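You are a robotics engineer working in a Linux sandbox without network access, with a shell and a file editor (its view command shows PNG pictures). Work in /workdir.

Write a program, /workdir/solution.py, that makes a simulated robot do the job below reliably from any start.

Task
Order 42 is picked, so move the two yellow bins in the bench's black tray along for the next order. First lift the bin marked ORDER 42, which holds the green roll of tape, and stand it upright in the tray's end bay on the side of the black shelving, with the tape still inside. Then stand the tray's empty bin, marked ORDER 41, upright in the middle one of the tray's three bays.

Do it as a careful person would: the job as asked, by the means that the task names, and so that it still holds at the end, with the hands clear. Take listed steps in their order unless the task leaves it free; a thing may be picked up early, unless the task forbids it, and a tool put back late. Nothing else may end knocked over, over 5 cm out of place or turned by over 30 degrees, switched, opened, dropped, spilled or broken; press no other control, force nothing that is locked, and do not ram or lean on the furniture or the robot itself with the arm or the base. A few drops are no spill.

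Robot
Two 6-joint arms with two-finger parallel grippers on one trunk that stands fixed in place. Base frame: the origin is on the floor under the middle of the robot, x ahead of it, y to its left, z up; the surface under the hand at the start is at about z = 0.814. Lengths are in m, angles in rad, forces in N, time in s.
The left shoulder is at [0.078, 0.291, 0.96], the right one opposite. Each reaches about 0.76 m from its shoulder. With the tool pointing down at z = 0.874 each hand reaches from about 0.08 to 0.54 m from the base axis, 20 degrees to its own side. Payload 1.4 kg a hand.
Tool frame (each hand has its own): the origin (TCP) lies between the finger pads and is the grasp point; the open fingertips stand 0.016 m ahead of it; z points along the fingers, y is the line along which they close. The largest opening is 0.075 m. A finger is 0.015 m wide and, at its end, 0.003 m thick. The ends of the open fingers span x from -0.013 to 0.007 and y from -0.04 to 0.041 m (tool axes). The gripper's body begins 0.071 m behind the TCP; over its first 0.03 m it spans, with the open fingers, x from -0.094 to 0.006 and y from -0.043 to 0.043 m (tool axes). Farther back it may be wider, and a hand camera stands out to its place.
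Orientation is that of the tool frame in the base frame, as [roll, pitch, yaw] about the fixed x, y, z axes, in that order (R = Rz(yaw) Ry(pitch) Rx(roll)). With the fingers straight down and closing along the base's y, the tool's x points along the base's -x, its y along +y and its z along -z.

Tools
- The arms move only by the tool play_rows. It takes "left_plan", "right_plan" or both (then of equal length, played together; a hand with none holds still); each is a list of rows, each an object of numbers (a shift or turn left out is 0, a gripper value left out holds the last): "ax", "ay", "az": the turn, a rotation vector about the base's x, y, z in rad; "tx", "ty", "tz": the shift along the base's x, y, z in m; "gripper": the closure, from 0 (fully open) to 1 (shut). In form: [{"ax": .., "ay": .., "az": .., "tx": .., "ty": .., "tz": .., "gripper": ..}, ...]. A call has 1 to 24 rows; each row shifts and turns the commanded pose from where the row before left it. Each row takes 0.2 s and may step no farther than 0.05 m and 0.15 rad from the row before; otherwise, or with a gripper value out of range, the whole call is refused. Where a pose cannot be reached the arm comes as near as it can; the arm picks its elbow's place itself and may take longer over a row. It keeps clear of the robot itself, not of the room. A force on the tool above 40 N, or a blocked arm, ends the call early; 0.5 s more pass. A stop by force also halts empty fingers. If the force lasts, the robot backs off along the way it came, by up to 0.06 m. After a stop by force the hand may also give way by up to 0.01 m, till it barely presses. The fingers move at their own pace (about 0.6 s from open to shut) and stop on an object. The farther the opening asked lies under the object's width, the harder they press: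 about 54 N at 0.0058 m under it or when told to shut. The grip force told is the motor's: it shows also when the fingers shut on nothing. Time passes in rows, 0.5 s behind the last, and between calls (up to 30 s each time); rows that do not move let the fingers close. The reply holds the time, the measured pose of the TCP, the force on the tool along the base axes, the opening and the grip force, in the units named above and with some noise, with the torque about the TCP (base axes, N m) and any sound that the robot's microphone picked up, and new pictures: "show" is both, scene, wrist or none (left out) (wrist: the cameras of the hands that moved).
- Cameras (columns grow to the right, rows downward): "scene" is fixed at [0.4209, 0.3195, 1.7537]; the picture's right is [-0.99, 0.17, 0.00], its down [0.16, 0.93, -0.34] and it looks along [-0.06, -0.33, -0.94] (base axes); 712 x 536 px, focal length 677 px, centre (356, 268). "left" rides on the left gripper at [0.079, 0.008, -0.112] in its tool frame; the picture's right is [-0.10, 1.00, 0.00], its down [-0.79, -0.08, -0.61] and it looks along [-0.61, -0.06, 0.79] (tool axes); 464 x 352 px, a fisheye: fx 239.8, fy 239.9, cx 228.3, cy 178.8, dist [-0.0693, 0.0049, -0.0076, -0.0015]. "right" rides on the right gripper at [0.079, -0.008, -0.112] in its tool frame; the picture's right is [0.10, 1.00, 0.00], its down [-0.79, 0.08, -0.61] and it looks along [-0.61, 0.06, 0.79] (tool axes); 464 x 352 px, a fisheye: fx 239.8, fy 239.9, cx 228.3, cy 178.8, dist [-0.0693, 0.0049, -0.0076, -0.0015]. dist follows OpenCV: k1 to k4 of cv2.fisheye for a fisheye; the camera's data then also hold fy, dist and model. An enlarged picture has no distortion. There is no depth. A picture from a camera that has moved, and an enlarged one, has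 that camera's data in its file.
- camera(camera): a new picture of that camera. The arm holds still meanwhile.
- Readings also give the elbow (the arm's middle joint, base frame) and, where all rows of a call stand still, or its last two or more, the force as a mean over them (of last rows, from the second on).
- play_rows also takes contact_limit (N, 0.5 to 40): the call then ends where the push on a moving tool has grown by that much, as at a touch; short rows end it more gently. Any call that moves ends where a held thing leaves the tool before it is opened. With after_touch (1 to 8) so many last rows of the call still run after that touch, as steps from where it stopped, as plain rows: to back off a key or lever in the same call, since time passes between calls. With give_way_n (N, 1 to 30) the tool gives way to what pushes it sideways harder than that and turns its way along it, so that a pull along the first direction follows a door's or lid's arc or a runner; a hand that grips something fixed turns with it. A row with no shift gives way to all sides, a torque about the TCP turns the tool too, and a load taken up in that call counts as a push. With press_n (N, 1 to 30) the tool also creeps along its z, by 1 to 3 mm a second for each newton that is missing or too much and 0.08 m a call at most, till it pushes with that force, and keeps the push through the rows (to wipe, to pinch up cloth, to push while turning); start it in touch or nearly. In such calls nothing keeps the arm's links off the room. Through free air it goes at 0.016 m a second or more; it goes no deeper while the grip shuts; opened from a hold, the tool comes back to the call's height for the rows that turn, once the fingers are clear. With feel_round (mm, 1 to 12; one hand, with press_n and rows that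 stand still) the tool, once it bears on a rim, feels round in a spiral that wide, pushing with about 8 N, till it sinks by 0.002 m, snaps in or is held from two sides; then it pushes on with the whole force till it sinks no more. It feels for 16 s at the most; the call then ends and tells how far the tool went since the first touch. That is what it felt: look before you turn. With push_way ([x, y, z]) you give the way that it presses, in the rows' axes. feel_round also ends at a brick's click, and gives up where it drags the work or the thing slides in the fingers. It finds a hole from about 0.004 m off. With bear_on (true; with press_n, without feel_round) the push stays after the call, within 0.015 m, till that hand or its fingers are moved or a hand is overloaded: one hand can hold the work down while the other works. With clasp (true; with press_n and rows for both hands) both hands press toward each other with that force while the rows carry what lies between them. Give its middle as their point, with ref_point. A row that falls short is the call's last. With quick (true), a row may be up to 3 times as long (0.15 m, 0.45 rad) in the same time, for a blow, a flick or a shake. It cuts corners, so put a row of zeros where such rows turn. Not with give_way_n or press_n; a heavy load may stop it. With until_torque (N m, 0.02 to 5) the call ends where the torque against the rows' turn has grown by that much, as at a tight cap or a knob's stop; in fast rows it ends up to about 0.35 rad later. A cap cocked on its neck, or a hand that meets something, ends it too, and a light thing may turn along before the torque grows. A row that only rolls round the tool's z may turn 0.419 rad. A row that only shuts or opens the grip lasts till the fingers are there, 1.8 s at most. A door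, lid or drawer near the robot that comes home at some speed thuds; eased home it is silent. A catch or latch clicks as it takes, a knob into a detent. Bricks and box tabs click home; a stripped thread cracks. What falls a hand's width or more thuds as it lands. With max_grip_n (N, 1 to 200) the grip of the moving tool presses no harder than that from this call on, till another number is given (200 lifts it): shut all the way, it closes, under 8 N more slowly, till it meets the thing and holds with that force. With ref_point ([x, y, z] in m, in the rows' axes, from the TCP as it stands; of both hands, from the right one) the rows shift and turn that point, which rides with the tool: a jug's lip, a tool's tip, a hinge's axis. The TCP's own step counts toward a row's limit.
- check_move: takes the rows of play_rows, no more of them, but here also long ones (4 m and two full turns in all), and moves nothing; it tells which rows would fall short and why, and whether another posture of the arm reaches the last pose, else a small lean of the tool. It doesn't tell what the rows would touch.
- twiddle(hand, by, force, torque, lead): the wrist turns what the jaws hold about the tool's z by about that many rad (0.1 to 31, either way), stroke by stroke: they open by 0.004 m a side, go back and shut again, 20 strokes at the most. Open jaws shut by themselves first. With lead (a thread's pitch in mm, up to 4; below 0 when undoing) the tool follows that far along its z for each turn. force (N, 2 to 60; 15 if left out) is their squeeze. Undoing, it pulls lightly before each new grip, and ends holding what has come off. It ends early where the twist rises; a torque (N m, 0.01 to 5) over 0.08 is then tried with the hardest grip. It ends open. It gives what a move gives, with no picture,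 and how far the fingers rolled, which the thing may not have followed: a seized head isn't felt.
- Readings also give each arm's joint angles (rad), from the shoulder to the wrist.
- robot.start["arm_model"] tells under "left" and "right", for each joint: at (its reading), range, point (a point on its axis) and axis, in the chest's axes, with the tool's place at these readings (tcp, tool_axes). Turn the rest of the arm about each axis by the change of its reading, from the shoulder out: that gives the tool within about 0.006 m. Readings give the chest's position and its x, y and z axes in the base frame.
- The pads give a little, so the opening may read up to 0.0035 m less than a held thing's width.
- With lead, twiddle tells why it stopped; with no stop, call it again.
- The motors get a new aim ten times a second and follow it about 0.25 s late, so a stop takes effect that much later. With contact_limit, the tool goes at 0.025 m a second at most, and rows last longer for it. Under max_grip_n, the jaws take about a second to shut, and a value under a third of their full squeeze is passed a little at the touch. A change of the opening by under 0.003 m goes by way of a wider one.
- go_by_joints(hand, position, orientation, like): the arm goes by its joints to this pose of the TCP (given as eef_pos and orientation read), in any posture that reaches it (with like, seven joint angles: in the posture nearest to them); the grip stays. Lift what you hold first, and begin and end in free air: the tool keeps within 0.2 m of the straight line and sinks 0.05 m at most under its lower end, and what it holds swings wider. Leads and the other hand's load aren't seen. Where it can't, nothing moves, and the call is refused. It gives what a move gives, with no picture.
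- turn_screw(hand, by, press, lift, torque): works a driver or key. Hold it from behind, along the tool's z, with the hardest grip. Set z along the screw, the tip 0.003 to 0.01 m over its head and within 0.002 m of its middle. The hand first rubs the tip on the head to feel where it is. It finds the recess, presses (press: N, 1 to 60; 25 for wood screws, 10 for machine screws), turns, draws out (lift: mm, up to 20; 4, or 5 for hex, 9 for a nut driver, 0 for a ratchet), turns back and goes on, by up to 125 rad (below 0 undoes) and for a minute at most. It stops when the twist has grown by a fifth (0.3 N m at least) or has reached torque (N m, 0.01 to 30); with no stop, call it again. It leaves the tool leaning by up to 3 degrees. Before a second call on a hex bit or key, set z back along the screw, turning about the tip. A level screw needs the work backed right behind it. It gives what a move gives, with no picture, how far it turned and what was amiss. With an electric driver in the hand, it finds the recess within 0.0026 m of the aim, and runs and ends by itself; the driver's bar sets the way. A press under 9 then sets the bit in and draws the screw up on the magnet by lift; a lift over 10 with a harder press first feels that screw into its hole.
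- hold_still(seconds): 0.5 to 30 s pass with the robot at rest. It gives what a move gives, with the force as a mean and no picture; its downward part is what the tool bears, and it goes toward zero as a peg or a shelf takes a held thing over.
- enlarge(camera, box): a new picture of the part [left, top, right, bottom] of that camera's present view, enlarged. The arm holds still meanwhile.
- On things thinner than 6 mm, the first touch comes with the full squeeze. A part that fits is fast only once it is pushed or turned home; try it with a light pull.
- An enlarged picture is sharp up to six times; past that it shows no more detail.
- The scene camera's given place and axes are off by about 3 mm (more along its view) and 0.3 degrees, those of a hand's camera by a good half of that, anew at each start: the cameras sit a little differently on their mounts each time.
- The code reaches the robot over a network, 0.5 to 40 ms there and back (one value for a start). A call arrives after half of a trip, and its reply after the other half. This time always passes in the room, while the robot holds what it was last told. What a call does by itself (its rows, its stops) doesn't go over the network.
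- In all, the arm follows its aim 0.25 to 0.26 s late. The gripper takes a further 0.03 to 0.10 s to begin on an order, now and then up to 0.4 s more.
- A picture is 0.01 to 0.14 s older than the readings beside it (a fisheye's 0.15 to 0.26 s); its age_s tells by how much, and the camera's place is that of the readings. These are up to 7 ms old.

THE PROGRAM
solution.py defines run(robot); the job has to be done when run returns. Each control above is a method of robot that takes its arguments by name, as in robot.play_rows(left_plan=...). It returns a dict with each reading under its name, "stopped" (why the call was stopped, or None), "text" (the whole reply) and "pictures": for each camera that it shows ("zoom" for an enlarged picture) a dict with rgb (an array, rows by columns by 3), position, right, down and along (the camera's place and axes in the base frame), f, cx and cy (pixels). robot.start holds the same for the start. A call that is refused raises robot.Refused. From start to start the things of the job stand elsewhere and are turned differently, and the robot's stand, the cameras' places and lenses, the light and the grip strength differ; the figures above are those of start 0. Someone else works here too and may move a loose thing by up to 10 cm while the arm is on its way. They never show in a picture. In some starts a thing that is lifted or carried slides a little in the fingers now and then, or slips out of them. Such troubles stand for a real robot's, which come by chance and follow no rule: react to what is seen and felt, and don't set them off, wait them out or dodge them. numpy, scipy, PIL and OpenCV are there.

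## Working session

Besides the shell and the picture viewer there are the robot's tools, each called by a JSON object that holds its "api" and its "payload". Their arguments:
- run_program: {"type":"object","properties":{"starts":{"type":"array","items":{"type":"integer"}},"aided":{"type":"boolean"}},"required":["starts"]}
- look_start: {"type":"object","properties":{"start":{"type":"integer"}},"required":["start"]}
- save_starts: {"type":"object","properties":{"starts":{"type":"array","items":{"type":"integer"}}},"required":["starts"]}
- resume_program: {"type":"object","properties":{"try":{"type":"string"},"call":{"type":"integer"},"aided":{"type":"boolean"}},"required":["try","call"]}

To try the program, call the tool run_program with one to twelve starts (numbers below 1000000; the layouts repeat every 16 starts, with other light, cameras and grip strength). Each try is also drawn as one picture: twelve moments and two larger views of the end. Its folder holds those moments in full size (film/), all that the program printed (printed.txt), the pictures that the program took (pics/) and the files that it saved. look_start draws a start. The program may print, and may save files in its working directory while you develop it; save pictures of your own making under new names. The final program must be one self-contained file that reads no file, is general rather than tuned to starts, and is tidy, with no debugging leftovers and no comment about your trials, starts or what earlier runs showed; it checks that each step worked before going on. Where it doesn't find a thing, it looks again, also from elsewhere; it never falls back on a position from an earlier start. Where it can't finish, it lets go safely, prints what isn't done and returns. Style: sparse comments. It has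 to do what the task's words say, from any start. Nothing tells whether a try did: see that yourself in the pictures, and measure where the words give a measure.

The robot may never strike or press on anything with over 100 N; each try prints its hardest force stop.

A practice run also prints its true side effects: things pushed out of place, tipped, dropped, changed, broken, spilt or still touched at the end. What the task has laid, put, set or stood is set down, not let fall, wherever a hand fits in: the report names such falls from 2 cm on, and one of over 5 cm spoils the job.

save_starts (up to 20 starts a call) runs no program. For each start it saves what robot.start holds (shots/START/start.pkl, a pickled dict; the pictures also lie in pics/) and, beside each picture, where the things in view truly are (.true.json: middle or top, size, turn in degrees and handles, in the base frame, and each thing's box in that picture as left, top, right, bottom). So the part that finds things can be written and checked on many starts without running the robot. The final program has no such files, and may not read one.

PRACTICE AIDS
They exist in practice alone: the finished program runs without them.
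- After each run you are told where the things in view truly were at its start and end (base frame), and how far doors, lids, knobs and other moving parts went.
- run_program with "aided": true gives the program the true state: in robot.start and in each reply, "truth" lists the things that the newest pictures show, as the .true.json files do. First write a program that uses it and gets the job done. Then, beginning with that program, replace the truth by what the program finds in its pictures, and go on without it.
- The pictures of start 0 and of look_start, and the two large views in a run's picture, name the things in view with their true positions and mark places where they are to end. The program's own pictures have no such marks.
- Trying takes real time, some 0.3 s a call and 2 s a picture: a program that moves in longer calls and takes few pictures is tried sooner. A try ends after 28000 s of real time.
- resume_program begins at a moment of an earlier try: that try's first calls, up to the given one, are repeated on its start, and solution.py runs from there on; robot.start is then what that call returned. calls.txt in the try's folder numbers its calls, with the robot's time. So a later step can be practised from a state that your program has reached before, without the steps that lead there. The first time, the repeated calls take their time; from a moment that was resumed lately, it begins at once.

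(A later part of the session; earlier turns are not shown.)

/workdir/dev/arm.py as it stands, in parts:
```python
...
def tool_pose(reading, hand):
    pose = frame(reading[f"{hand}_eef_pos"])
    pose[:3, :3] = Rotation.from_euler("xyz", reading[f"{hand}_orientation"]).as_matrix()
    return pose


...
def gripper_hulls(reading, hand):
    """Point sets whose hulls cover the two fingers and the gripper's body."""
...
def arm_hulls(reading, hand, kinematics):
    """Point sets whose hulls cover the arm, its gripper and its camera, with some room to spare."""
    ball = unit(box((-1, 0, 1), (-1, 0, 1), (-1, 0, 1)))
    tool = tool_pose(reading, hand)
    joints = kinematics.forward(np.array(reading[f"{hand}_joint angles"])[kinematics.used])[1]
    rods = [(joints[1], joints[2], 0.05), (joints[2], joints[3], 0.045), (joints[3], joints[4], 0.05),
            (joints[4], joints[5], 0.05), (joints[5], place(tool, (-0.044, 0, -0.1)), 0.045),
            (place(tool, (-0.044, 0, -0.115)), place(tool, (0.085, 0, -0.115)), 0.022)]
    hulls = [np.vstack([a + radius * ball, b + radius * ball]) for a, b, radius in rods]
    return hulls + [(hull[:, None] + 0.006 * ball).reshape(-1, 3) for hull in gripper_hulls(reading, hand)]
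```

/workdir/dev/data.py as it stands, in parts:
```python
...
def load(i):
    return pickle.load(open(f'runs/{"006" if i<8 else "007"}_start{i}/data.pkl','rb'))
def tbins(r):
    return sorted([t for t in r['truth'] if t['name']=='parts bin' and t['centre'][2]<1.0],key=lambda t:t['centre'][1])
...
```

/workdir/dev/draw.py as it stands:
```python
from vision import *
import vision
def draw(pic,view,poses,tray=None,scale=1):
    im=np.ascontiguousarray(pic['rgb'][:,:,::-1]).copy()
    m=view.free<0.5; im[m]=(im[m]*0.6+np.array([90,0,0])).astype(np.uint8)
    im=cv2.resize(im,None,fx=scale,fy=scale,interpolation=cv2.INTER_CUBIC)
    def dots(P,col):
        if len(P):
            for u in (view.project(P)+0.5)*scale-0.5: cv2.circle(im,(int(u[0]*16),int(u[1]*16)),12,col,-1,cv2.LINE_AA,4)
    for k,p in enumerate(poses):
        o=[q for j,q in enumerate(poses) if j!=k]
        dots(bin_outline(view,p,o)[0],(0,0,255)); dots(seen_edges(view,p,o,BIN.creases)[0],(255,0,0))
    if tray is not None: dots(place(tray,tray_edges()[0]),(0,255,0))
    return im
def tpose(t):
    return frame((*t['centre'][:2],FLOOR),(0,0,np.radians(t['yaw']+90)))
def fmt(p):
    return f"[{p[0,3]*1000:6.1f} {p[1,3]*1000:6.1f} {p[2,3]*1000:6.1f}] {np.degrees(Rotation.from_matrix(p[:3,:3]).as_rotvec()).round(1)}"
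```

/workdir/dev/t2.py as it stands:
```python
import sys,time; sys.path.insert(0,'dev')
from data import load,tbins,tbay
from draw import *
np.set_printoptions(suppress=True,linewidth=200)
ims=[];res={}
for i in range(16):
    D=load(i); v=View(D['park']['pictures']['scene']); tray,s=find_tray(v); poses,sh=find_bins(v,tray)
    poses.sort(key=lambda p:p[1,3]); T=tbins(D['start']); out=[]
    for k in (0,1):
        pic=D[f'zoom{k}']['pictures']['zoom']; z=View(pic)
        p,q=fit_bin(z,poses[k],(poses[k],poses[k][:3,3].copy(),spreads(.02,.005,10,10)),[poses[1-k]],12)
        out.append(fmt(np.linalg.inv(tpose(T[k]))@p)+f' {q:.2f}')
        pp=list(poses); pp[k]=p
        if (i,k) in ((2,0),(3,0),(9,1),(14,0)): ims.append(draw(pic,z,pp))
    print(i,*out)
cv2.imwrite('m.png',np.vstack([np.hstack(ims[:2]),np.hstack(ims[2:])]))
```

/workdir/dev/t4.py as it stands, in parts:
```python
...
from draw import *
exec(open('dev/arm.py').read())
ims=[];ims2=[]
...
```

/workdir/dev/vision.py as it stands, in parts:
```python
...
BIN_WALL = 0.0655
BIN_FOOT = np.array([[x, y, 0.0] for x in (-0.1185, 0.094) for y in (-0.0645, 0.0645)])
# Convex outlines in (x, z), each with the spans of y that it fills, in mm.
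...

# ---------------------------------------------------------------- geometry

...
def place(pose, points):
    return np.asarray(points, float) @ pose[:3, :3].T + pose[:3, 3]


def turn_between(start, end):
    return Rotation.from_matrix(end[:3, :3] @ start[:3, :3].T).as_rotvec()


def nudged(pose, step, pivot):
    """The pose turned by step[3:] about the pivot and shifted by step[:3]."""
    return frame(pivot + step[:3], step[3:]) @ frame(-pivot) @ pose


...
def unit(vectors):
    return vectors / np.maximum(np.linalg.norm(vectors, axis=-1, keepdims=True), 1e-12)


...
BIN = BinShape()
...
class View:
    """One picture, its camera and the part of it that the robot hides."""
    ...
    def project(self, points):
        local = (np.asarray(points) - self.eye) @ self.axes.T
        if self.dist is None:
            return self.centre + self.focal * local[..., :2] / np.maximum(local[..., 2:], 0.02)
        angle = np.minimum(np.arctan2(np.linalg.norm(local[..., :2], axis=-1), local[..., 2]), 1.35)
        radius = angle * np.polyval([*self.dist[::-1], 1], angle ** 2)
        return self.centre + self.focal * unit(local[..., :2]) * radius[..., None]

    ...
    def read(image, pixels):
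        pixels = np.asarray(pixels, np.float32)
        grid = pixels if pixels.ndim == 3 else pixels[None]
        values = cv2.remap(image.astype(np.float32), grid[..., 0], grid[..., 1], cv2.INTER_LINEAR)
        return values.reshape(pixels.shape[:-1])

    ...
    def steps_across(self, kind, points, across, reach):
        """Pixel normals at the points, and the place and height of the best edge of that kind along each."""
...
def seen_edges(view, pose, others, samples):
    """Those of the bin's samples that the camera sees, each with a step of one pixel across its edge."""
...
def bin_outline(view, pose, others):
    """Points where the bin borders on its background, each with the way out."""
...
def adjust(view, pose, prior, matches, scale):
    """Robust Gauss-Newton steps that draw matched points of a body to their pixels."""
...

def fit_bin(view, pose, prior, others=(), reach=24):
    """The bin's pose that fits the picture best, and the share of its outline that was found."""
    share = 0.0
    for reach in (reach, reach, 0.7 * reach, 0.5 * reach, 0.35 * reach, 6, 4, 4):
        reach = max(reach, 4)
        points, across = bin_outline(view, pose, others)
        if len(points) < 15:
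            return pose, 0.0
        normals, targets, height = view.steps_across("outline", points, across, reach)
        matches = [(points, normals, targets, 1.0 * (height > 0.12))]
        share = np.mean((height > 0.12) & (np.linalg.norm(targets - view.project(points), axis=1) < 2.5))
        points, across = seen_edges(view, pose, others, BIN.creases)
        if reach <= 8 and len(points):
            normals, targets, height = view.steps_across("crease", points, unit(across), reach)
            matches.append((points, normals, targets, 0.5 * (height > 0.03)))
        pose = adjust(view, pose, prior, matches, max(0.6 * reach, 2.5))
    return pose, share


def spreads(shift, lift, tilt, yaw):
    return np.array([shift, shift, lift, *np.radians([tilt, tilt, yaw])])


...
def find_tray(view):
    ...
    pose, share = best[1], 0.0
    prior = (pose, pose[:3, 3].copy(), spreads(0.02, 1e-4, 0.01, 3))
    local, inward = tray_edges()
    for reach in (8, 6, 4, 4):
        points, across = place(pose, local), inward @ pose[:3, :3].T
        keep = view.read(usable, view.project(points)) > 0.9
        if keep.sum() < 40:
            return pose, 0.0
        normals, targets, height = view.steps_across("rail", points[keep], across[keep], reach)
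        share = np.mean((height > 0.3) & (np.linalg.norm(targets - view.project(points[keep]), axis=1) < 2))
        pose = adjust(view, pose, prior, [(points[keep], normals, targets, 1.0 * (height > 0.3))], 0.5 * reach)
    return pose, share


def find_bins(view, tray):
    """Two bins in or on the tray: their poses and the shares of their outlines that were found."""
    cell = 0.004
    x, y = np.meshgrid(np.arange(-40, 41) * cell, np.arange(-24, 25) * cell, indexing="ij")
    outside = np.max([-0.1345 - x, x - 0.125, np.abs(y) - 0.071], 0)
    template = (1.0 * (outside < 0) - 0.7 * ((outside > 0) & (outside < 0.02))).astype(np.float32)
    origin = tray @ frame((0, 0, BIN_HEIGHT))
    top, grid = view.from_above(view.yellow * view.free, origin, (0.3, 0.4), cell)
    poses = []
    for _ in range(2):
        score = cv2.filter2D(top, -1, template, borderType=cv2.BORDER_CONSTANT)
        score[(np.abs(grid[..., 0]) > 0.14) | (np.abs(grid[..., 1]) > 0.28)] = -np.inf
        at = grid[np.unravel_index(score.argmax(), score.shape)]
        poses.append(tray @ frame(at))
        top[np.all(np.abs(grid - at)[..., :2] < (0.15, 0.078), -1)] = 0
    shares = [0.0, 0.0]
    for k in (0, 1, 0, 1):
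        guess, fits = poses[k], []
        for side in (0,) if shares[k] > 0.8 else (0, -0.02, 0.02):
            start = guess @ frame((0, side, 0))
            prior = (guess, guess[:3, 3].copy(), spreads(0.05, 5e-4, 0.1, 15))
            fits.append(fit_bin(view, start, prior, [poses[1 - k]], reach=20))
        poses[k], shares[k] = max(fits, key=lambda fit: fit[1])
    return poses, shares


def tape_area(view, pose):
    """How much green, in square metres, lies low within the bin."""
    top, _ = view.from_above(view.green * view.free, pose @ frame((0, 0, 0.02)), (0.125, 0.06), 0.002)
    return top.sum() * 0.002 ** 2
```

View /workdir/m.png

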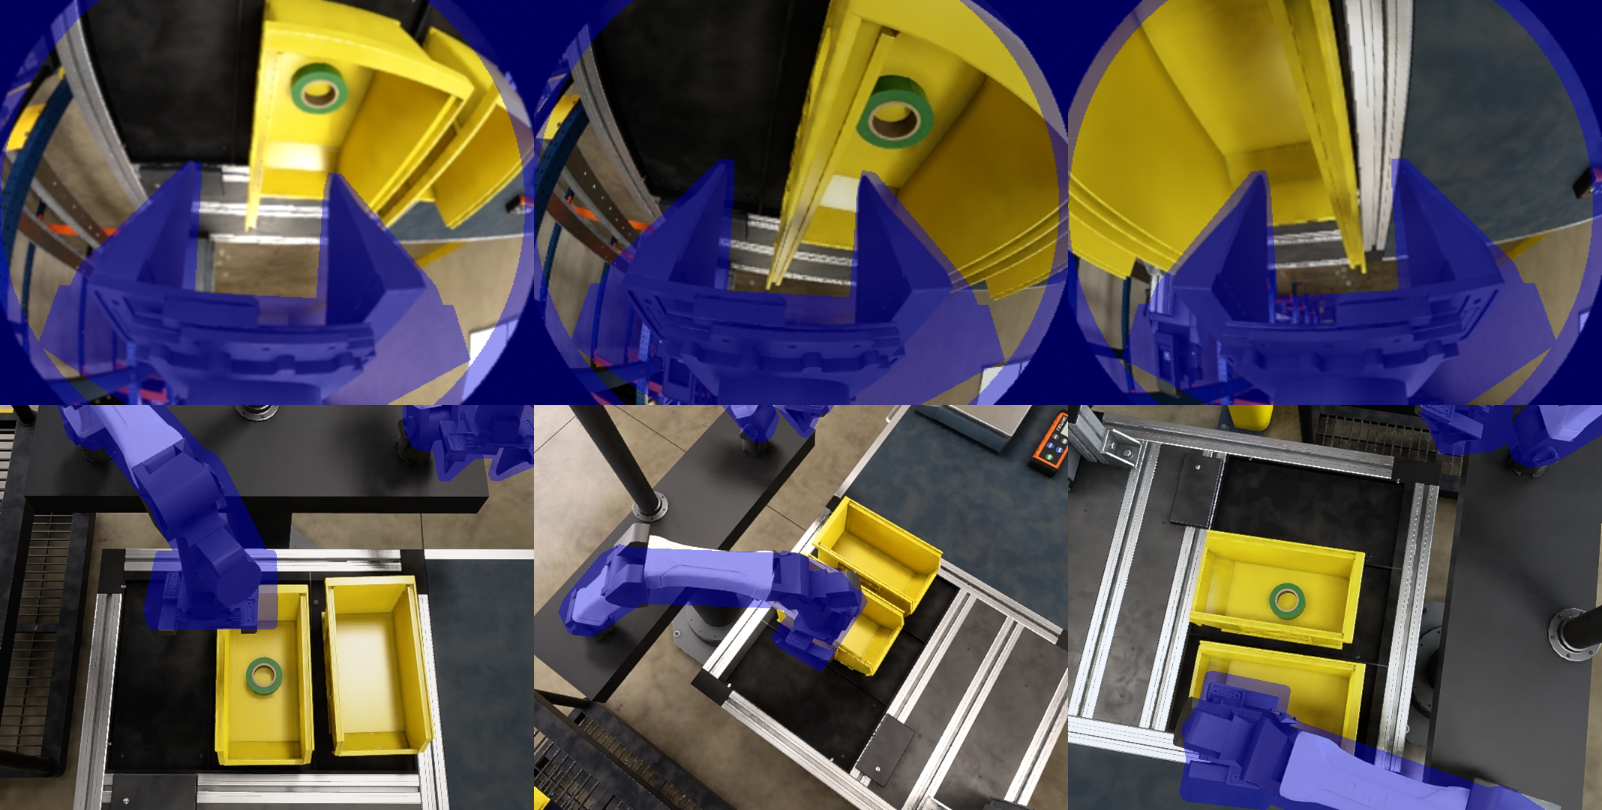

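```bash
cd /workdir; python3 - <<'EOF'
s=open('dev/vision.py').read()
a=s.index('BIN_FOOT ='); b=s.index('# ---------------------------------------------------------------- geometry')
s=s[:a]+'''BIN_FOOT = np.array([[x, y, 0.0] for x in (-0.119, 0.094) for y in (-0.0657, 0.0657)])
# Convex outlines in (x, z), each with the spans of y that it fills, in mm.
BIN_PARTS = [
    ([(-119, 0), (94, 0), (94, 4), (-119, 4)], [(-65.7, 65.7)]),
    ([(-118.5, 0), (-116, 0), (-116, 122), (-118.5, 122)], [(-62, 62)]),
    ([(-134.5, 117), (-120, 117), (-120, 127), (-134.5, 127)], [(-71.2, 71.2)]),
    ([(-118.5, 2), (94, 2), (125, 24), (133, 68), (117, 123), (-118.5, 123)], [(-62.3, -60.3), (60.3, 62.3)]),
    ([(-120, 117), (118, 117), (118, 120), (-120, 120)], [(-71.2, -62.3), (62.3, 71.2)]),
    ([(-120, 117), (118, 117), (119, 127), (-120, 127)], [(-71.2, -68.5), (68.5, 71.2)]),
    ([(94, 2), (125, 24), (123, 25), (92.7, 4)], [(-62, 62)]),
    ([(125, 24), (134.5, 68), (129, 68), (123, 25)], [(-65.7, 65.7)]),
    ([(134.5, 68), (119.5, 120), (116, 120), (131, 68)], [(-67.5, -62.3), (62.3, 67.5)]),
]
BIN_CREASES = [
    ((92.7, -55, 4), (92.7, 55, 4)), ((-116, -55, 4), (-116, 55, 4)),
    ((-105, -60.3, 4), (90, -60.3, 4)), ((-105, 60.3, 4), (90, 60.3, 4)),
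]


'''+s[b:]
open('dev/vision.py','w').write(s)
s=open('dev/arm.py').read()
s=s.replace("(joints[2], joints[3], 0.045)","(joints[2], joints[3], 0.06)")
open('dev/arm.py','w').write(s)
EOF
cat > dev/t5.py <<'EOF'
import sys,time; sys.path.insert(0,'dev')
from data import load,tbins,tbay
from draw import *
exec(open('dev/arm.py').read())
np.set_printoptions(suppress=True,linewidth=200)
ims={}
for i in range(16):
    D=load(i); T=tbins(D['start'])
    for k,h in enumerate(('right','left')):
        out=[]
        for key in (f'above{k}',f'down{k}'):
            r=D[key]
            for t in tbins(r):
                T[int(abs(t['centre'][1]-T[1]['centre'][1])<0.08)]=t
            P=[tpose(t) for t in T]; pic=r['pictures'][h]; tool=tool_pose(r,h)
            v=View(pic,gripper_hulls(r,h)); t0=time.time()
            p,q=fit_bin(v,P[k],(P[k],tool[:3,3],spreads(.01,.01,4,4)),[P[1-k]],40)
            E=P[k]@np.linalg.inv(p)
            d=(place(E,tool[:3,3])-tool[:3,3])*1000
            out.append(f"{str(d.round(1)):20s} {str(np.degrees(turn_between(np.eye(4),E)).round(1)):18s} {q:.2f} |")
            ims[i,key]=draw(pic,v,[p,np.linalg.inv(E)@P[1-k]])
        print(f'{i:2d} {h:5s}',*out,round(time.time()-t0,1))
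import pickle; pickle.dump(ims,open('/tmp/ims.pkl','wb'))
EOF
python3 dev/t5.py
```

```text
 0 right [-2.6  2.2  2.8]     [ 0.8 -2.2  2.6]   0.96 | [-2.9  6.1  4.8]     [ 0.3 -1.3  2.9]   0.85 | 0.1
 0 left  [-4.1  3.4  2.7]     [-0.4 -0.1  0.3]   0.98 | [1.8 2.7 3.8]        [-0.9 -0.7 -0.2]   0.96 | 0.1
 1 right [-36.7   0.3   4. ]  [4.8 5.7 0.3]      0.66 | [0.5 6.8 2.5]        [ 1.7 -2.4  0.2]   0.98 | 0.1
 1 left  [-1.9  1.9 -1.3]     [-2.7  0.9  0.1]   0.91 | [ 1.   0.5 -1.3]     [-3.3  1.1 -0.5]   0.98 | 0.1
 2 right [-4.2  1.2 -4.7]     [ 0.8 -0.4 -0.2]   0.84 | [ 0.8  1.7 -0.9]     [0.2 0.4 0.5]      0.97 | 0.1
 2 left  [-5.   2.4  4.2]     [-0.2 -1.1 -1.7]   0.93 | [ 0.4 -1.   2.8]     [-0.6 -1.1 -2.2]   0.98 | 0.1
 3 right [-0.2 -0.9 -0.6]     [ 2.6 -0.2  0.5]   0.95 | [1.2 1.  0.5]        [2.6 0.5 1. ]      0.89 | 0.1
 3 left  [-7.   2.6  3.4]     [ 0.4 -2.  -4.4]   0.98 | [-1.6 -5.1 -2.6]     [ 2.1 -3.8 -3.3]   0.91 | 0.1
 4 right [-4.5  4.2  0.5]     [ 0.4 -0.7  4.3]   0.98 | [-1.5  4.4  0.9]     [ 0.5 -0.4  4.8]   0.97 | 0.1
 4 left  [-6.5  2.5  6.6]     [ 2.2 -2.3 -0.9]   0.98 | [1.3 1.1 3.6]        [ 1.4 -2.  -1.7]   0.96 | 0.1
 5 right [-8.5 -9.1 -1.9]     [ 0.9  1.5 -1.7]   1.00 | [-6.5 -5.9 -2.2]     [ 1.4  1.3 -1.1]   0.97 | 0.1
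 5 left  [-2.8 -0.4  5.5]     [ 1.2 -1.7 -1.3]   0.99 | [-2.1 -2.3  2.7]     [ 0.2 -2.1 -2.3]   0.96 | 0.1
 6 right [-3.4 -3.1  0.3]     [-0.8  0.7  2.7]   0.99 | [-8.4 -3.2 -3.5]     [-0.6  0.8  3.2]   0.97 | 0.1
 6 left  [-6.7  1.6  4.6]     [ 1.5 -0.4 -1.8]   1.00 | [-0.3  2.5  2.1]     [ 0.6 -0.3 -2.8]   0.97 | 0.1
 7 right [-1.4 -5.4 -7.8]     [-1.2  0.5  0. ]   0.98 | [ 2.3 -5.5 -8.4]     [-1.8  0.2  0.8]   0.96 | 0.1
 7 left  [-3.   7.6 -4.7]     [0.5 2.5 1.1]      1.00 | [ 0.8  4.1 -9.3]     [1.3 0.4 0.7]      0.93 | 0.1
 8 right [-6.4 -3.2  2.2]     [-1.5 -0.8  2.3]   0.96 | [-21.2   2.4  -0.4]  [ 1.1 -2.8  2.8]   0.92 | 0.1
 8 left  [-5.8 -1.  -8.2]     [ 1.2  3.4 -0.4]   0.94 | [ -3.    0.3 -11.6]  [-0.2  2.4 -2. ]   0.90 | 0.1
 9 right [-4.2 -0.7 -0.3]     [-4.   0.7  4.1]   0.99 | [ -3.3  -2.1 -12.8]  [-8.5 -3.6  4.1]   0.85 | 0.1
 9 left  [-7.4  2.7 -7.2]     [-0.3  2.5 -0.5]   0.94 | [-6.2 -3.1 -8.7]     [ 0.2  1.5 -0.5]   0.98 | 0.1
10 right [ 2.6 -6.  -1.3]     [-1.2 -0.1  1.3]   0.99 | [ 1.8 -1.1 -2.1]     [-0.8  0.1  1.6]   0.98 | 0.1
10 left  [-3.2  3.4 -2.9]     [-0.9  3.8  3.1]   0.99 | [-0.3  3.  -9.5]     [0.4 1.3 2.9]      0.90 | 0.1
11 right [ 2.  -1.2 -3.2]     [ 1.4 -0.  -0.3]   0.98 | [-15.3   3.7  -3.7]  [7.  0.2 0.1]      0.86 | 0.1
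11 left  [13.1  7.8 -0.8]     [-1.2  0.1  1.2]   0.99 | [-4.2  0.3  0.7]     [-1.5  0.1  0.9]   0.91 | 0.1
12 right [-2.5 -4.4 -6. ]     [-0.8  0.6 -1. ]   0.98 | [-2.2 -3.4 -4.2]     [2.4 1.5 0.3]      0.98 | 0.1
12 left  [2.5 2.8 6.3]        [-0.2 -2.   1.5]   1.00 | [ 1.3 -3.   5.8]     [-0.2 -2.4  1.5]   0.93 | 0.1
13 right [ 4.3 -4.9 -4.3]     [ 1.3 -0.2 -2.9]   0.99 | [ 1.5 -3.8 -4.1]     [ 1.4  0.1 -2.2]   0.94 | 0.1
13 left  [-2.1  2.2  0.5]     [ 1.1 -0.3 -1.1]   1.00 | [-1.8  0.2 -1. ]     [ 0.6  0.1 -1.6]   0.97 | 0.1
14 right [-0.7 -9.5 -9.6]     [-2.1  0.6 -2.1]   0.91 | [ 3.  -7.9 -6.7]     [-3.1  0.8 -1.2]   0.93 | 0.1
14 left  [-2.5  1.2 -0.5]     [ 0.2  0.2 -2. ]   0.99 | [-0.  -0.9 -1. ]     [ 0.   0.3 -2.3]   0.98 | 0.1
15 right [-3.8 -3.6 -2.6]     [-0.   0.5 -0.8]   0.97 | [-7.6 -4.  -5.7]     [-1.2 -0.8 -0.4]   0.88 | 0.1
15 left  [-3.8  1.3  3.8]     [-1.6 -2.2 -0.6]   0.95 | [ 2.3 -1.5  1.1]     [-1.8 -1.5 -0.9]   0.87 | 0.1
```

```bash
cd /workdir; python3 - <<'EOF'
import pickle,cv2,numpy as np
I=pickle.load(open('/tmp/ims.pkl','rb'))
L=[I[k] for k in ((1,'above0'),(8,'down0'),(9,'down0'),(11,'down0'),(12,'down0'),(3,'down1'))]
cv2.imwrite('m.png',np.vstack([np.hstack(L[:3]),np.hstack(L[3:])]))
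EOF
```

```text
(no output)
```

View /workdir/m.png

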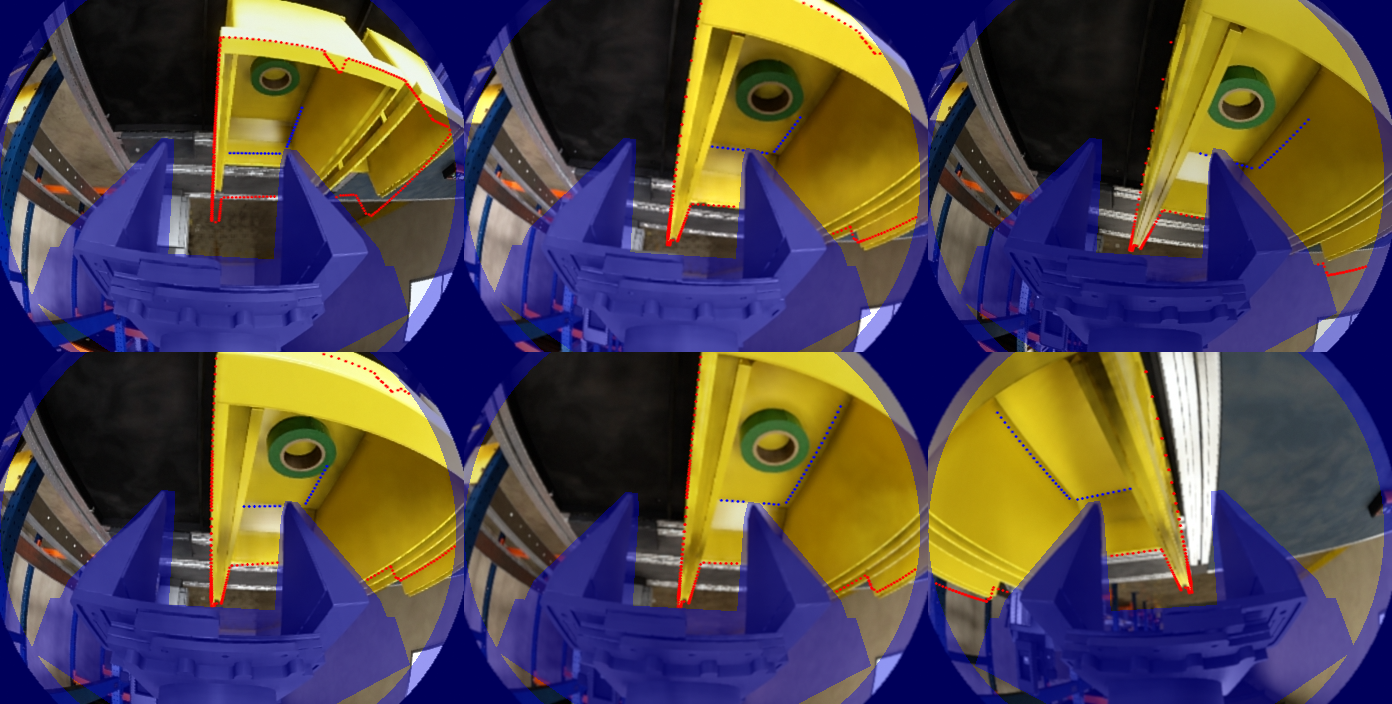

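```bash
cd /workdir; cat > dev/t6.py <<'EOF'
import sys,time; sys.path.insert(0,'dev')
from data import load,tbins,tbay
from draw import *
exec(open('dev/arm.py').read())
np.set_printoptions(suppress=True,linewidth=200)
rows=[]
for i in range(16):
    D=load(i); L=[]
    for pic in (D['above0']['pictures']['right'],D['above1']['pictures']['left']):
        rgb=pic['rgb'].astype(float); ch=np.minimum(rgb[...,0],rgb[...,1])-rgb[...,2]
        bright=rgb[...,:2].min(2)>215
        im=pic['rgb'][:,:,::-1].copy()
        im[bright&(ch<15)]=(255,0,0); im[bright&(ch>=15)&(ch<30)]=(255,255,0); im[bright&(ch>=30)&(ch<50)]=(0,200,0); im[bright&(ch>=50)&(ch<80)]=(0,0,255)
        L.append(cv2.resize(im[:250,30:434],(256,158),interpolation=cv2.INTER_AREA))
    rows.append(np.hstack(L))
rows+= [rows[0]*0]*2
cv2.imwrite('m.png',np.vstack([np.hstack(rows[k:k+3]) for k in range(0,18,3)]))
EOF
python3 dev/t6.py
```

```text
(no output)
```

View /workdir/m.png

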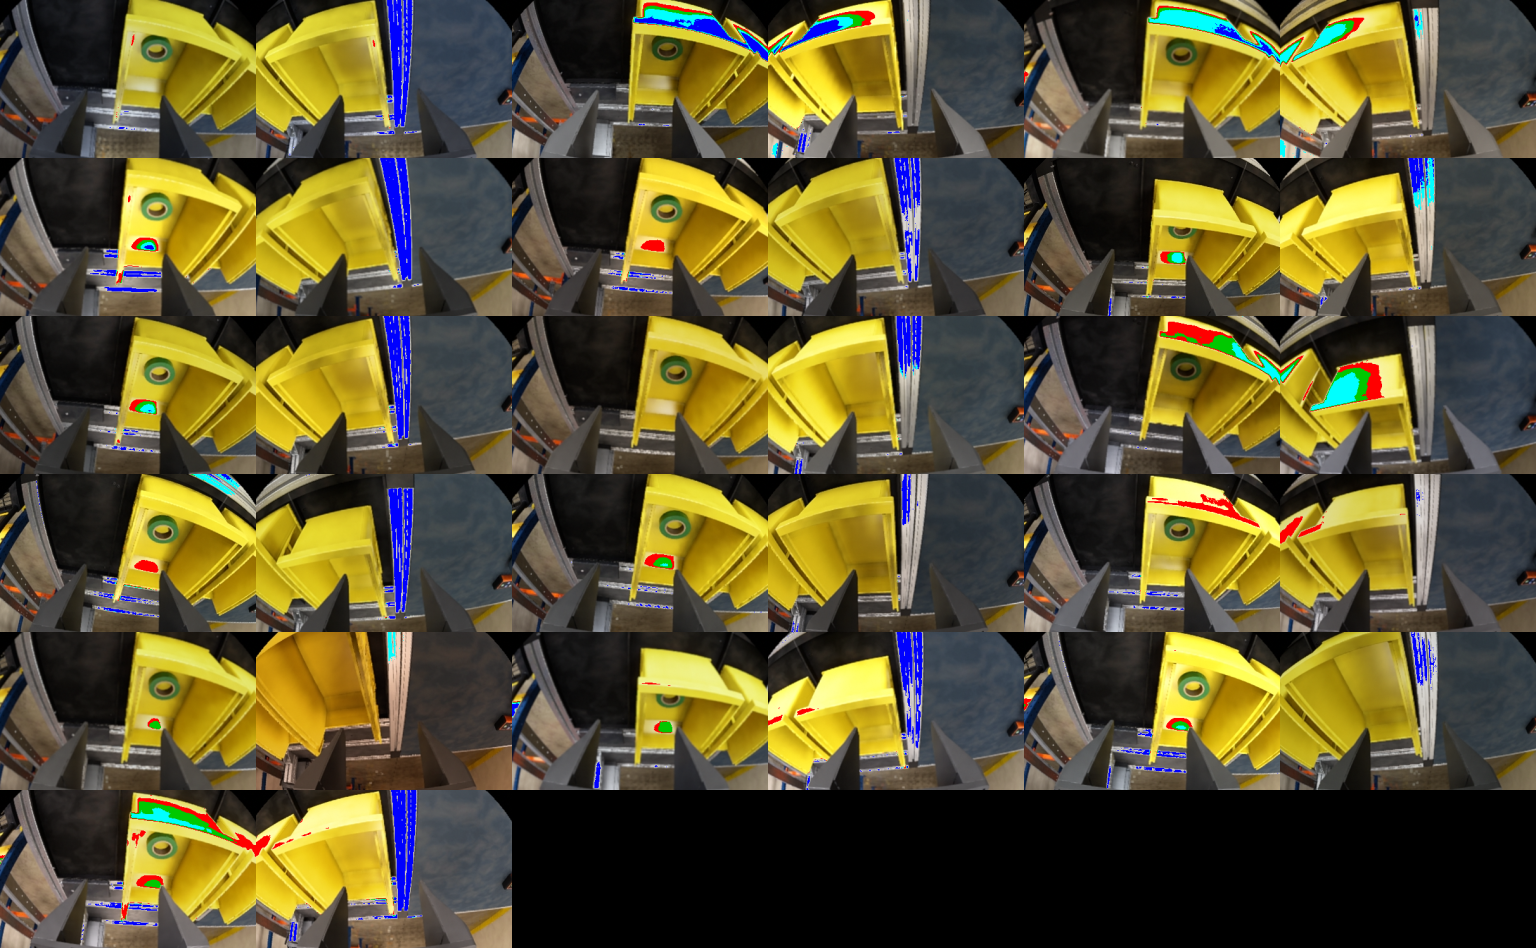

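```bash
cd /workdir; python3 - <<'EOF'
s=open('dev/vision.py').read()
s=s.replace('''    ((-105, -60.3, 4), (90, -60.3, 4)), ((-105, 60.3, 4), (90, 60.3, 4)),
''','''    ((-105, -60.3, 4), (90, -60.3, 4)), ((-105, 60.3, 4), (90, 60.3, 4)),
    ((-110, -60.3, 123), (110, -60.3, 123)), ((-110, 60.3, 123), (110, 60.3, 123)),
    ((-120, -55, 127), (-120, 55, 127)),
''')
s=s.replace('''def spreads(''','''def best_fit(view, prior, others, reach):
    """The best of the fits that begin at the expected pose and round about it."""
    guess, pivot, spread = prior
    anchor = place(np.linalg.inv(guess), pivot)
    best = (-np.inf, guess, 0.0)
    for step in np.vstack([np.zeros(6), np.diag(spread), -np.diag(spread)]):
        pose, share = fit_bin(view, nudged(guess, step, pivot), prior, others, reach)
        drift = np.r_[place(pose, anchor) - pivot, turn_between(guess, pose)] / spread
        score = share - 0.004 * drift @ drift
        if score > best[0]:
            best = (score, pose, share)
        if score > 0.93:
            break
    return best[1:]


def spreads(''')
s=s.replace("others=(), reach=24):","others, reach):")
s=s.replace("[poses[1 - k]], reach=20))","[poses[1 - k]], 20))")
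s=s.replace("if reach <= 8 and len(points):","if reach <= 10 and len(points):")
open('dev/vision.py','w').write(s)
s=open('dev/t5.py').read()
s=s.replace("p,q=fit_bin(v,P[k],(P[k],tool[:3,3],spreads(.01,.01,4,4)),[P[1-k]],40)","p,q=best_fit(v,(P[k],tool[:3,3],spreads(.008,.008,3,3)),[P[1-k]],20)")
open('dev/t5.py','w').write(s)
EOF
python3 dev/t5.py | awk '{print}' | cut -c1-110; python3 dev/t2.py | head -8
```

```text
 0 right [-2.4  2.1  4.8]     [ 0.7 -1.7  2.6]   0.95 | [-3.1  6.9 -1. ]     [ 2.6 -2.5  3.1]   0.87 | 0.7
 0 left  [-4.   3.5  4.2]     [-0.3  0.1  0.3]   0.98 | [1.9 2.8 4.5]        [-0.9 -0.5 -0.2]   0.97 | 0.1
 1 right [-6.5  4.2 -8.5]     [ 2.5 -5.6  0. ]   0.88 | [0.2 6.8 3.7]        [ 1.5 -2.1  0.1]   1.00 | 0.1
 1 left  [-0.7  2.7 -3.4]     [-2.8  0.8 -0.2]   0.91 | [-0.5  0.5 -0.9]     [-3.3  1.  -0.4]   0.98 | 0.1
 2 right [-2.5  1.3 -2.8]     [ 0.7  0.3 -0.1]   0.84 | [-0.6  1.9  1.3]     [0.4 0.9 0.4]      0.97 | 0.1
 2 left  [-4.4  2.6  2.9]     [-0.3 -1.2 -1.8]   0.94 | [ 0.6 -1.   3. ]     [-0.6 -1.  -2.2]   0.97 | 0.1
 3 right [ 0.4 -0.9  2. ]     [2.5 0.3 0.5]      0.95 | [ 1.4  1.1 -0.9]     [2.8 0.2 0.9]      0.87 | 0.7
 3 left  [-6.2  2.2  3.5]     [ 0.5 -1.8 -4.3]   0.98 | [-2.2 -3.5  1.1]     [ 0.9 -2.5 -4.4]   0.95 | 0.1
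 4 right [-4.8  4.1  1. ]     [ 0.4 -0.7  4.2]   0.97 | [-1.9  4.5  0.5]     [ 0.5 -0.6  4.8]   0.97 | 0.1
 4 left  [-6.1  2.6  7.7]     [ 2.2 -2.1 -0.9]   0.99 | [1.5 1.4 3.9]        [ 1.3 -1.8 -1.8]   0.94 | 0.1
 5 right [-7.8 -9.1  0.5]     [ 0.8  2.  -1.7]   0.99 | [-5.9 -5.9 -1.1]     [ 1.4  1.9 -1.1]   0.98 | 0.1
 5 left  [-2.6 -0.2  6.7]     [ 1.1 -1.4 -1.3]   0.99 | [-1.3 -2.2  4.7]     [ 0.2 -1.4 -2.3]   0.97 | 0.1
 6 right [-3.7 -3.2  1.3]     [-0.8  0.8  2.7]   0.99 | [-7.2 -3.1 -2.9]     [-0.7  1.2  3.2]   0.96 | 0.2
 6 left  [-6.7  1.7  5.6]     [ 1.5 -0.3 -1.8]   1.00 | [-1.4  1.8 -1. ]     [ 0.9 -1.6 -2.5]   0.96 | 0.1
 7 right [ 0.7 -5.2 -5.1]     [-1.4  1.3  0. ]   0.99 | [ 2.8 -5.5 -8.3]     [-1.9  0.3  0.8]   0.98 | 0.1
 7 left  [-2.2  7.6 -3.5]     [0.6 2.8 1.1]      1.00 | [-0.1  3.9 -3.7]     [0.2 2.5 0.9]      0.92 | 0.7
 8 right [-5.7 -2.5 -0.3]     [-2.  -1.1  2.2]   0.94 | [-4.5  2.2  0.8]     [-0.9 -0.9  2.9]   0.96 | 0.1
 8 left  [-5.3 -0.8 -4.7]     [ 1.1  4.1 -0.5]   0.94 | [-3.1  0.4 -9.7]     [-0.3  2.9 -1.9]   0.87 | 0.8
 9 right [-4.1 -0.8 -0.8]     [-3.9  0.7  4.1]   0.99 | [-3.1  0.  -9.5]     [-3.7 -1.1  4.4]   0.94 | 0.7
 9 left  [ -9.6  -8.  -18.7]  [ 2.3 -0.   1.7]   0.97 | [-6.2 -3.3 -8.8]     [ 0.3  1.5 -0.4]   0.98 | 0.1
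10 right [ 2.3 -5.9 -1.4]     [-1.2 -0.2  1.2]   0.99 | [ 1.6 -1.  -3.2]     [-0.7 -0.2  1.6]   0.97 | 0.1
10 left  [-2.8  3.6 -4.5]     [-1.   3.6  3.1]   0.99 | [ 1.1  1.8 -8.3]     [-1.1  2.   3.1]   0.95 | 0.4
11 right [ 2.2 -1.2 -1.5]     [ 1.5  0.3 -0.3]   0.98 | [-0.3  1.7 -3.7]     [ 1.3  0.5 -0. ]   1.00 | 0.1
11 left  [13.7  7.7  3.1]     [-1.   0.8  1.2]   0.98 | [-3.9  0.2  2.5]     [-1.3  0.7  1. ]   0.91 | 0.8
12 right [-0.5 -4.1 -3.9]     [-1.1  1.3 -1. ]   0.99 | [-0.  -3.6 -4.7]     [1.  1.4 0.1]      0.97 | 0.1
12 left  [3.1 2.6 5.3]        [-0.2 -2.1  1.6]   0.97 | [ 1.9 -2.9  6.2]     [-0.1 -2.1  1.5]   0.94 | 0.1
13 right [ 4.2 -4.4 -1.2]     [ 1.1  0.3 -3.1]   0.98 | [ 1.7 -3.7 -2.8]     [ 1.3  0.6 -2.4]   0.95 | 0.1
13 left  [-1.6  2.   2.8]     [ 1.2  0.2 -1. ]   0.99 | [-1.4  0.2  0.3]     [ 0.6  0.5 -1.6]   0.97 | 0.1
14 right [  0.9 -10.8  -9.2]  [-1.4  0.9 -1.8]   0.95 | [-1.4 -7.6 -9. ]     [-2.1 -0.5 -1.1]   0.95 | 0.1
14 left  [-2.6  1.2  1.4]     [ 0.3  0.5 -2. ]   0.99 | [-0.  -0.9 -0.5]     [ 0.   0.5 -2.3]   0.98 | 0.1
15 right [-2.9 -3.8 -0. ]     [-0.   1.1 -0.8]   0.98 | [-5.4 -3.1 -2.4]     [ 0.2  1.  -0.6]   0.96 | 0.1
15 left  [-2.6  1.3  3.7]     [-1.5 -1.9 -0.6]   0.96 | [ 0.3 -1.3  2.7]     [-1.6 -1.4 -0.8]   0.93 | 0.7
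0 [   3.8    2.7    0.6] [ 0.4 -0.4 -0.2] 0.99 [   3.9    2.9    1.2] [ 0.5 -0.4  0.4] 0.98
1 [  -2.2   -0.8    3.0] [-0.2 -0.2  0.1] 1.00 [  -3.4   -0.9    4.1] [-0.4  0.   0.7] 0.97
2 [  -2.8   -0.0    1.5] [-0.4 -0.1 -0.1] 0.92 [  -3.1    1.2   -0.0] [-0.  -0.2  0.5] 0.95
3 [   2.1   -3.4    3.3] [-0.2 -0.  -0.4] 0.95 [   2.6   -3.3    4.4] [ 0.4 -0.1 -0.6] 0.97
4 [  -2.6   -5.7    1.6] [ 0.1  0.2 -0.2] 0.95 [  -2.6   -5.7    1.5] [0.2 0.2 0.4] 1.00
5 [  -0.1   -0.1    1.8] [ 0.1  0.1 -0.2] 0.97 [  -1.2    0.5    1.8] [0.2 0.  0.3] 0.92
6 [  -7.1   -5.2    3.5] [-0.3  0.3 -0.3] 1.00 [  -6.6   -5.4    4.1] [0.  0.3 0.2] 0.98
7 [  -2.6    3.1    1.7] [ 0.7  0.3 -0.2] 0.99 [  -3.8    2.1    0.8] [0.4 0.2 0.4] 0.95
```

```bash
cd /workdir; python3 - <<'EOF'
import pickle,cv2,numpy as np,sys
sys.path.insert(0,'dev')
from data import *
I=pickle.load(open('/tmp/ims.pkl','rb'))
L=[I[k] for k in ((1,'above0'),(9,'above1'),(11,'above1'))]
cv2.imwrite('m.png',np.hstack(L))
for i in (9,11):
    D=load(i)
    for k in ('down0','above1','down1'): print(i,k,D[k]['time'],[t['centre'] for t in tbins(D[k])],D[k]['pictures'][('right','left')[int(k[-1])]]['age_s'])
EOF
```

```text
9 down0 7.0 [[0.497, 0.016, 0.877], [0.498, 0.183, 0.877]] 0.162
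9 above1 13.8 [[0.497, 0.016, 0.877], [0.55, 0.169, 0.877]] 0.223
9 down1 15.7 [[0.497, 0.016, 0.877], [0.55, 0.169, 0.877]] 0.224
11 down0 7.4 [[0.536, 0.066, 0.877], [0.537, 0.233, 0.877]] 0.172
11 above1 14.5 [[0.536, 0.066, 0.877], [0.559, 0.238, 0.877]] 0.256
11 down1 16.5 [[0.536, 0.066, 0.877], [0.567, 0.24, 0.877]] 0.249
```

View /workdir/m.png

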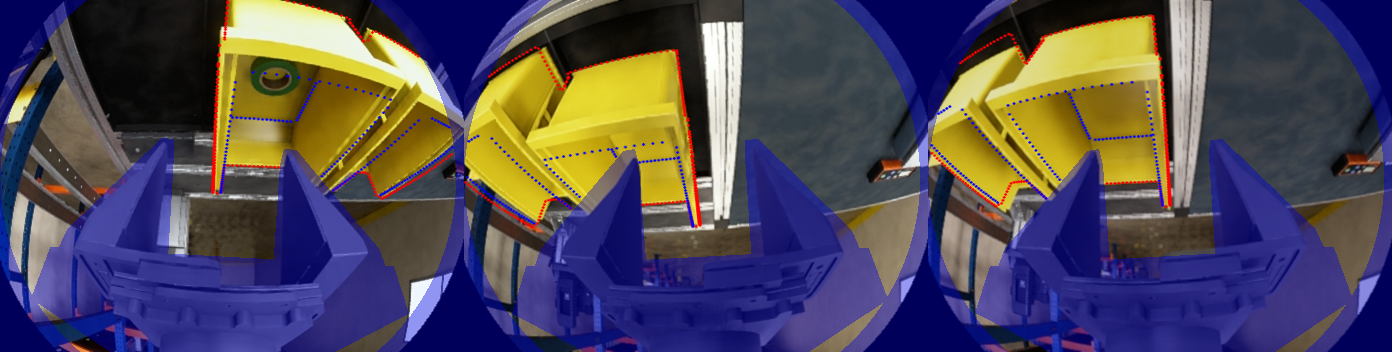

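```bash
cd /workdir; python3 - <<'EOF'
s=open('dev/vision.py').read()
a=s.index('def fit_bin('); b=s.index('def spreads(')
s=s[:a]+'''def match(view, kind, points, across, reach):
    """Pairs points with edges of the picture; also gives the share that lies on its edge already."""
    least, trust = EDGE_KINDS[kind]
    normals, targets, height = view.steps_across(kind, points, across, reach)
    near = np.linalg.norm(targets - view.project(points), axis=1) < 2.5
    return (points, normals, targets, trust * (height > least)), np.mean(near & (height > least))


def fit_bin(view, pose, prior, others, reach):
    """The nearest fitting pose of a bin, with the shares of its outline and its creases that were found."""
    outline_share = crease_share = 0.0
    for step, span in enumerate(np.maximum(reach * np.array([1, 1, 0.7, 0.5, 0.35, 0.25, 0, 0]), 4)):
        points, across = bin_outline(view, pose, others)
        if len(points) < 15:
            return pose, 0.0, 0.0
        pairs, outline_share = match(view, "outline", points, across, span)
        matches = [pairs]
        points, across = seen_edges(view, pose, others, BIN.creases)
        if step > 0 and len(points):
            pairs, crease_share = match(view, "crease", points, unit(across), span)
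            matches.append(pairs)
        pose = adjust(view, pose, prior, matches, max(0.6 * span, 2.5))
    return pose, outline_share, crease_share


def best_fit(view, prior, others, reach):
    """The best of the fits that begin at the expected pose and round about it, with its outline's share."""
    guess, pivot, spread = prior
    anchor = place(np.linalg.inv(guess), pivot)
    steps = np.diag(spread)[spread > (0.002, 0.002, 0.002, 0.01, 0.01, 0.01)]
    best = (-np.inf, guess, 0.0)
    for step in np.vstack([np.zeros(6), steps, -steps]):
        pose, outline_share, crease_share = fit_bin(view, nudged(guess, step, pivot), prior, others, reach)
        drift = np.r_[place(pose, anchor) - pivot, turn_between(guess, pose)] / spread
        score = outline_share + 0.4 * crease_share - 0.004 * drift @ drift
        if score > best[0]:
            best = (score, pose, outline_share)
        if score > 1.3:
            break
    return best[1:]


'''+s[b:]
s=s.replace('''

# ---------------------------------------------------------------- geometry''','''# The least contrast of each kind of edge, and how much it counts in a fit.
EDGE_KINDS = {"outline": (0.12, 1.0), "crease": (0.03, 0.5), "rail": (0.3, 1.0)}


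# ---------------------------------------------------------------- geometry''')
a=s.index('        normals, targets, height = view.steps_across("rail"'); b=s.index('    return pose, share\n\n\ndef find_bins')
s=s[:a]+'''        pairs, share = match(view, "rail", points[keep], across[keep], reach)
        pose = adjust(view, pose, prior, [pairs], 0.5 * reach)
'''+s[b:]
a=s.index('    shares = [0.0, 0.0]\n'); b=s.index('def tape_area')
s=s[:a]+'''    for k in (0, 1, 0):
        poses[k] = best_fit(view, (poses[k], poses[k][:3, 3], spreads(0.02, 5e-4, 0.1, 8)), [poses[1 - k]], 20)[0]
    return poses


'''+s[b:]
s=s.replace('"""Two bins in or on the tray: their poses and the shares of their outlines that were found."""','"""The rough poses of two bins in or on the tray."""')
open('dev/vision.py','w').write(s)
EOF
python3 dev/t5.py | cut -c1-110
```

```text
 0 right [-2.3  2.1  4.8]     [ 0.7 -1.7  2.6]   0.96 | [-3.1  6.1  2.9]     [ 0.6 -1.8  2.9]   0.81 | 0.8
 0 left  [-3.3  5.   3.5]     [-0.8  0.1 -0. ]   0.98 | [2.  2.8 4.4]        [-0.9 -0.4 -0.2]   0.97 | 0.1
 1 right [-1.8  4.4  2.5]     [ 2.2 -2.8 -0.1]   0.81 | [0.3 6.8 3.6]        [ 1.6 -2.1  0.1]   1.00 | 0.1
 1 left  [-0.6  2.9 -3.8]     [-2.9  0.7 -0.2]   0.91 | [ 0.4  0.5 -0.8]     [-3.3  1.2 -0.4]   0.98 | 0.1
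 2 right [-2.5  1.2 -3.2]     [ 0.7  0.2 -0.1]   0.84 | [-1.1  1.8 -3.8]     [ 1.  -0.7  0.6]   0.95 | 0.3
 2 left  [-4.4  2.6  2.8]     [-0.3 -1.1 -1.8]   0.94 | [ 0.6 -1.   3. ]     [-0.6 -1.  -2.2]   0.97 | 0.1
 3 right [ 0.6 -1.3 -2.5]     [ 2.7 -0.2  0.7]   0.96 | [ 1.4  1.1 -0.8]     [2.8 0.2 0.9]      0.87 | 0.8
 3 left  [-6.1  2.1  3.3]     [ 0.5 -1.8 -4.3]   0.98 | [-0.3 -2.6  4.3]     [ 0.7 -1.1 -4.8]   0.95 | 0.1
 4 right [-4.8  3.9  0.9]     [ 0.5 -0.7  4.3]   0.98 | [-3.8  4.4  0.5]     [ 0.5 -0.9  4.7]   0.98 | 0.1
 4 left  [-6.2  2.6  7.7]     [ 2.2 -2.1 -0.9]   0.98 | [1.3 1.3 4. ]        [ 1.3 -1.8 -1.8]   0.94 | 0.1
 5 right [-7.9 -9.2  0.6]     [ 0.8  2.  -1.7]   0.99 | [-6.1 -6.  -0.9]     [ 1.4  1.8 -1.2]   0.96 | 0.1
 5 left  [-2.6 -0.1  6.7]     [ 1.1 -1.5 -1.3]   0.99 | [-1.3 -2.2  4.7]     [ 0.2 -1.4 -2.3]   0.97 | 0.1
 6 right [-3.7 -3.2  1.3]     [-0.8  0.8  2.7]   0.99 | [-7.3 -3.1 -2.8]     [-0.7  1.3  3.2]   0.97 | 0.2
 6 left  [-6.7  1.7  5.5]     [ 1.5 -0.3 -1.8]   1.00 | [-0.9  2.5  2.6]     [ 0.7 -0.2 -2.8]   0.99 | 0.1
 7 right [ 0.5 -5.2 -4.9]     [-1.4  1.3  0. ]   0.99 | [ 0.2 -5.3 -5. ]     [-0.1  1.5  0.9]   0.95 | 0.1
 7 left  [-2.1  7.7 -3.5]     [0.6 2.8 1. ]      1.00 | [ 1.8  3.8 -4.1]     [0.2 2.7 0.7]      0.96 | 0.8
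 8 right [-5.7 -2.5 -0.2]     [-2.  -1.1  2.2]   0.94 | [-4.5  2.2  0.7]     [-0.9 -0.9  2.9]   0.96 | 0.1
 8 left  [-5.3 -0.8 -4.6]     [ 1.1  4.1 -0.5]   0.94 | [-3.2  1.1 -4.1]     [-0.5  4.2 -2. ]   0.88 | 0.9
 9 right [-4.2 -0.8 -0.7]     [-3.9  0.7  4.1]   0.99 | [-3.1 -1.7 -3.5]     [-2.9  1.   5.4]   0.91 | 0.9
 9 left  [-7.6  2.2 -4.5]     [-0.2  2.9 -0.3]   0.96 | [-5.6 -2.1 -4.6]     [-0.1  2.7 -0.7]   0.92 | 0.8
10 right [ 2.8 -5.1 -2.7]     [-1.8 -0.2  1.2]   0.99 | [ 1.6 -1.  -3.2]     [-0.7 -0.2  1.6]   0.97 | 0.1
10 left  [-2.9  3.5 -4.4]     [-1.   3.6  3.1]   0.99 | [-1.1  2.2 -3.8]     [-1.2  3.5  3.2]   0.92 | 0.8
11 right [ 2.3 -1.2 -1.6]     [ 1.5  0.3 -0.3]   0.98 | [-0.6  1.7 -3.8]     [ 1.3  0.4 -0.1]   1.00 | 0.1
11 left  [13.7  7.6  3.2]     [-1.   0.8  1.2]   0.98 | [-3.9  0.2  2.5]     [-1.3  0.7  1. ]   0.91 | 0.9
12 right [-0.4 -4.1 -3.9]     [-1.1  1.3 -0.9]   0.99 | [-0.  -3.6 -4.7]     [1.  1.4 0.1]      0.97 | 0.1
12 left  [ 4.8  0.1 -4.5]     [ 0.3 -4.1  2.1]   0.94 | [ 1.9 -2.9  6.2]     [-0.1 -2.1  1.5]   0.94 | 0.8
13 right [ 4.2 -4.3 -1.2]     [ 1.1  0.3 -3.2]   0.97 | [ 1.7 -3.7 -2.7]     [ 1.2  0.6 -2.4]   0.95 | 0.1
13 left  [-1.7  2.   3.2]     [ 1.2  0.3 -1. ]   0.99 | [-1.3  0.3  0.3]     [ 0.6  0.6 -1.6]   0.97 | 0.1
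14 right [  3.2 -10.   -2.9]  [-1.9  2.4 -2. ]   0.95 | [ 1.  -7.4 -4.5]     [-1.2  1.9 -1. ]   0.93 | 0.9
14 left  [-1.9  1.8 -2.7]     [-0.2 -0.  -2.2]   0.98 | [ 0.1 -0.9 -0.5]     [ 0.   0.5 -2.3]   0.98 | 0.1
15 right [-2.9 -3.8  0. ]     [-0.   1.1 -0.8]   0.98 | [-5.3 -3.1 -2.4]     [ 0.2  1.  -0.6]   0.96 | 0.1
15 left  [-2.6  1.3  3.7]     [-1.5 -1.9 -0.6]   0.96 | [ 0.8 -1.3  2.6]     [-1.6 -1.3 -0.8]   0.93 | 0.8
```

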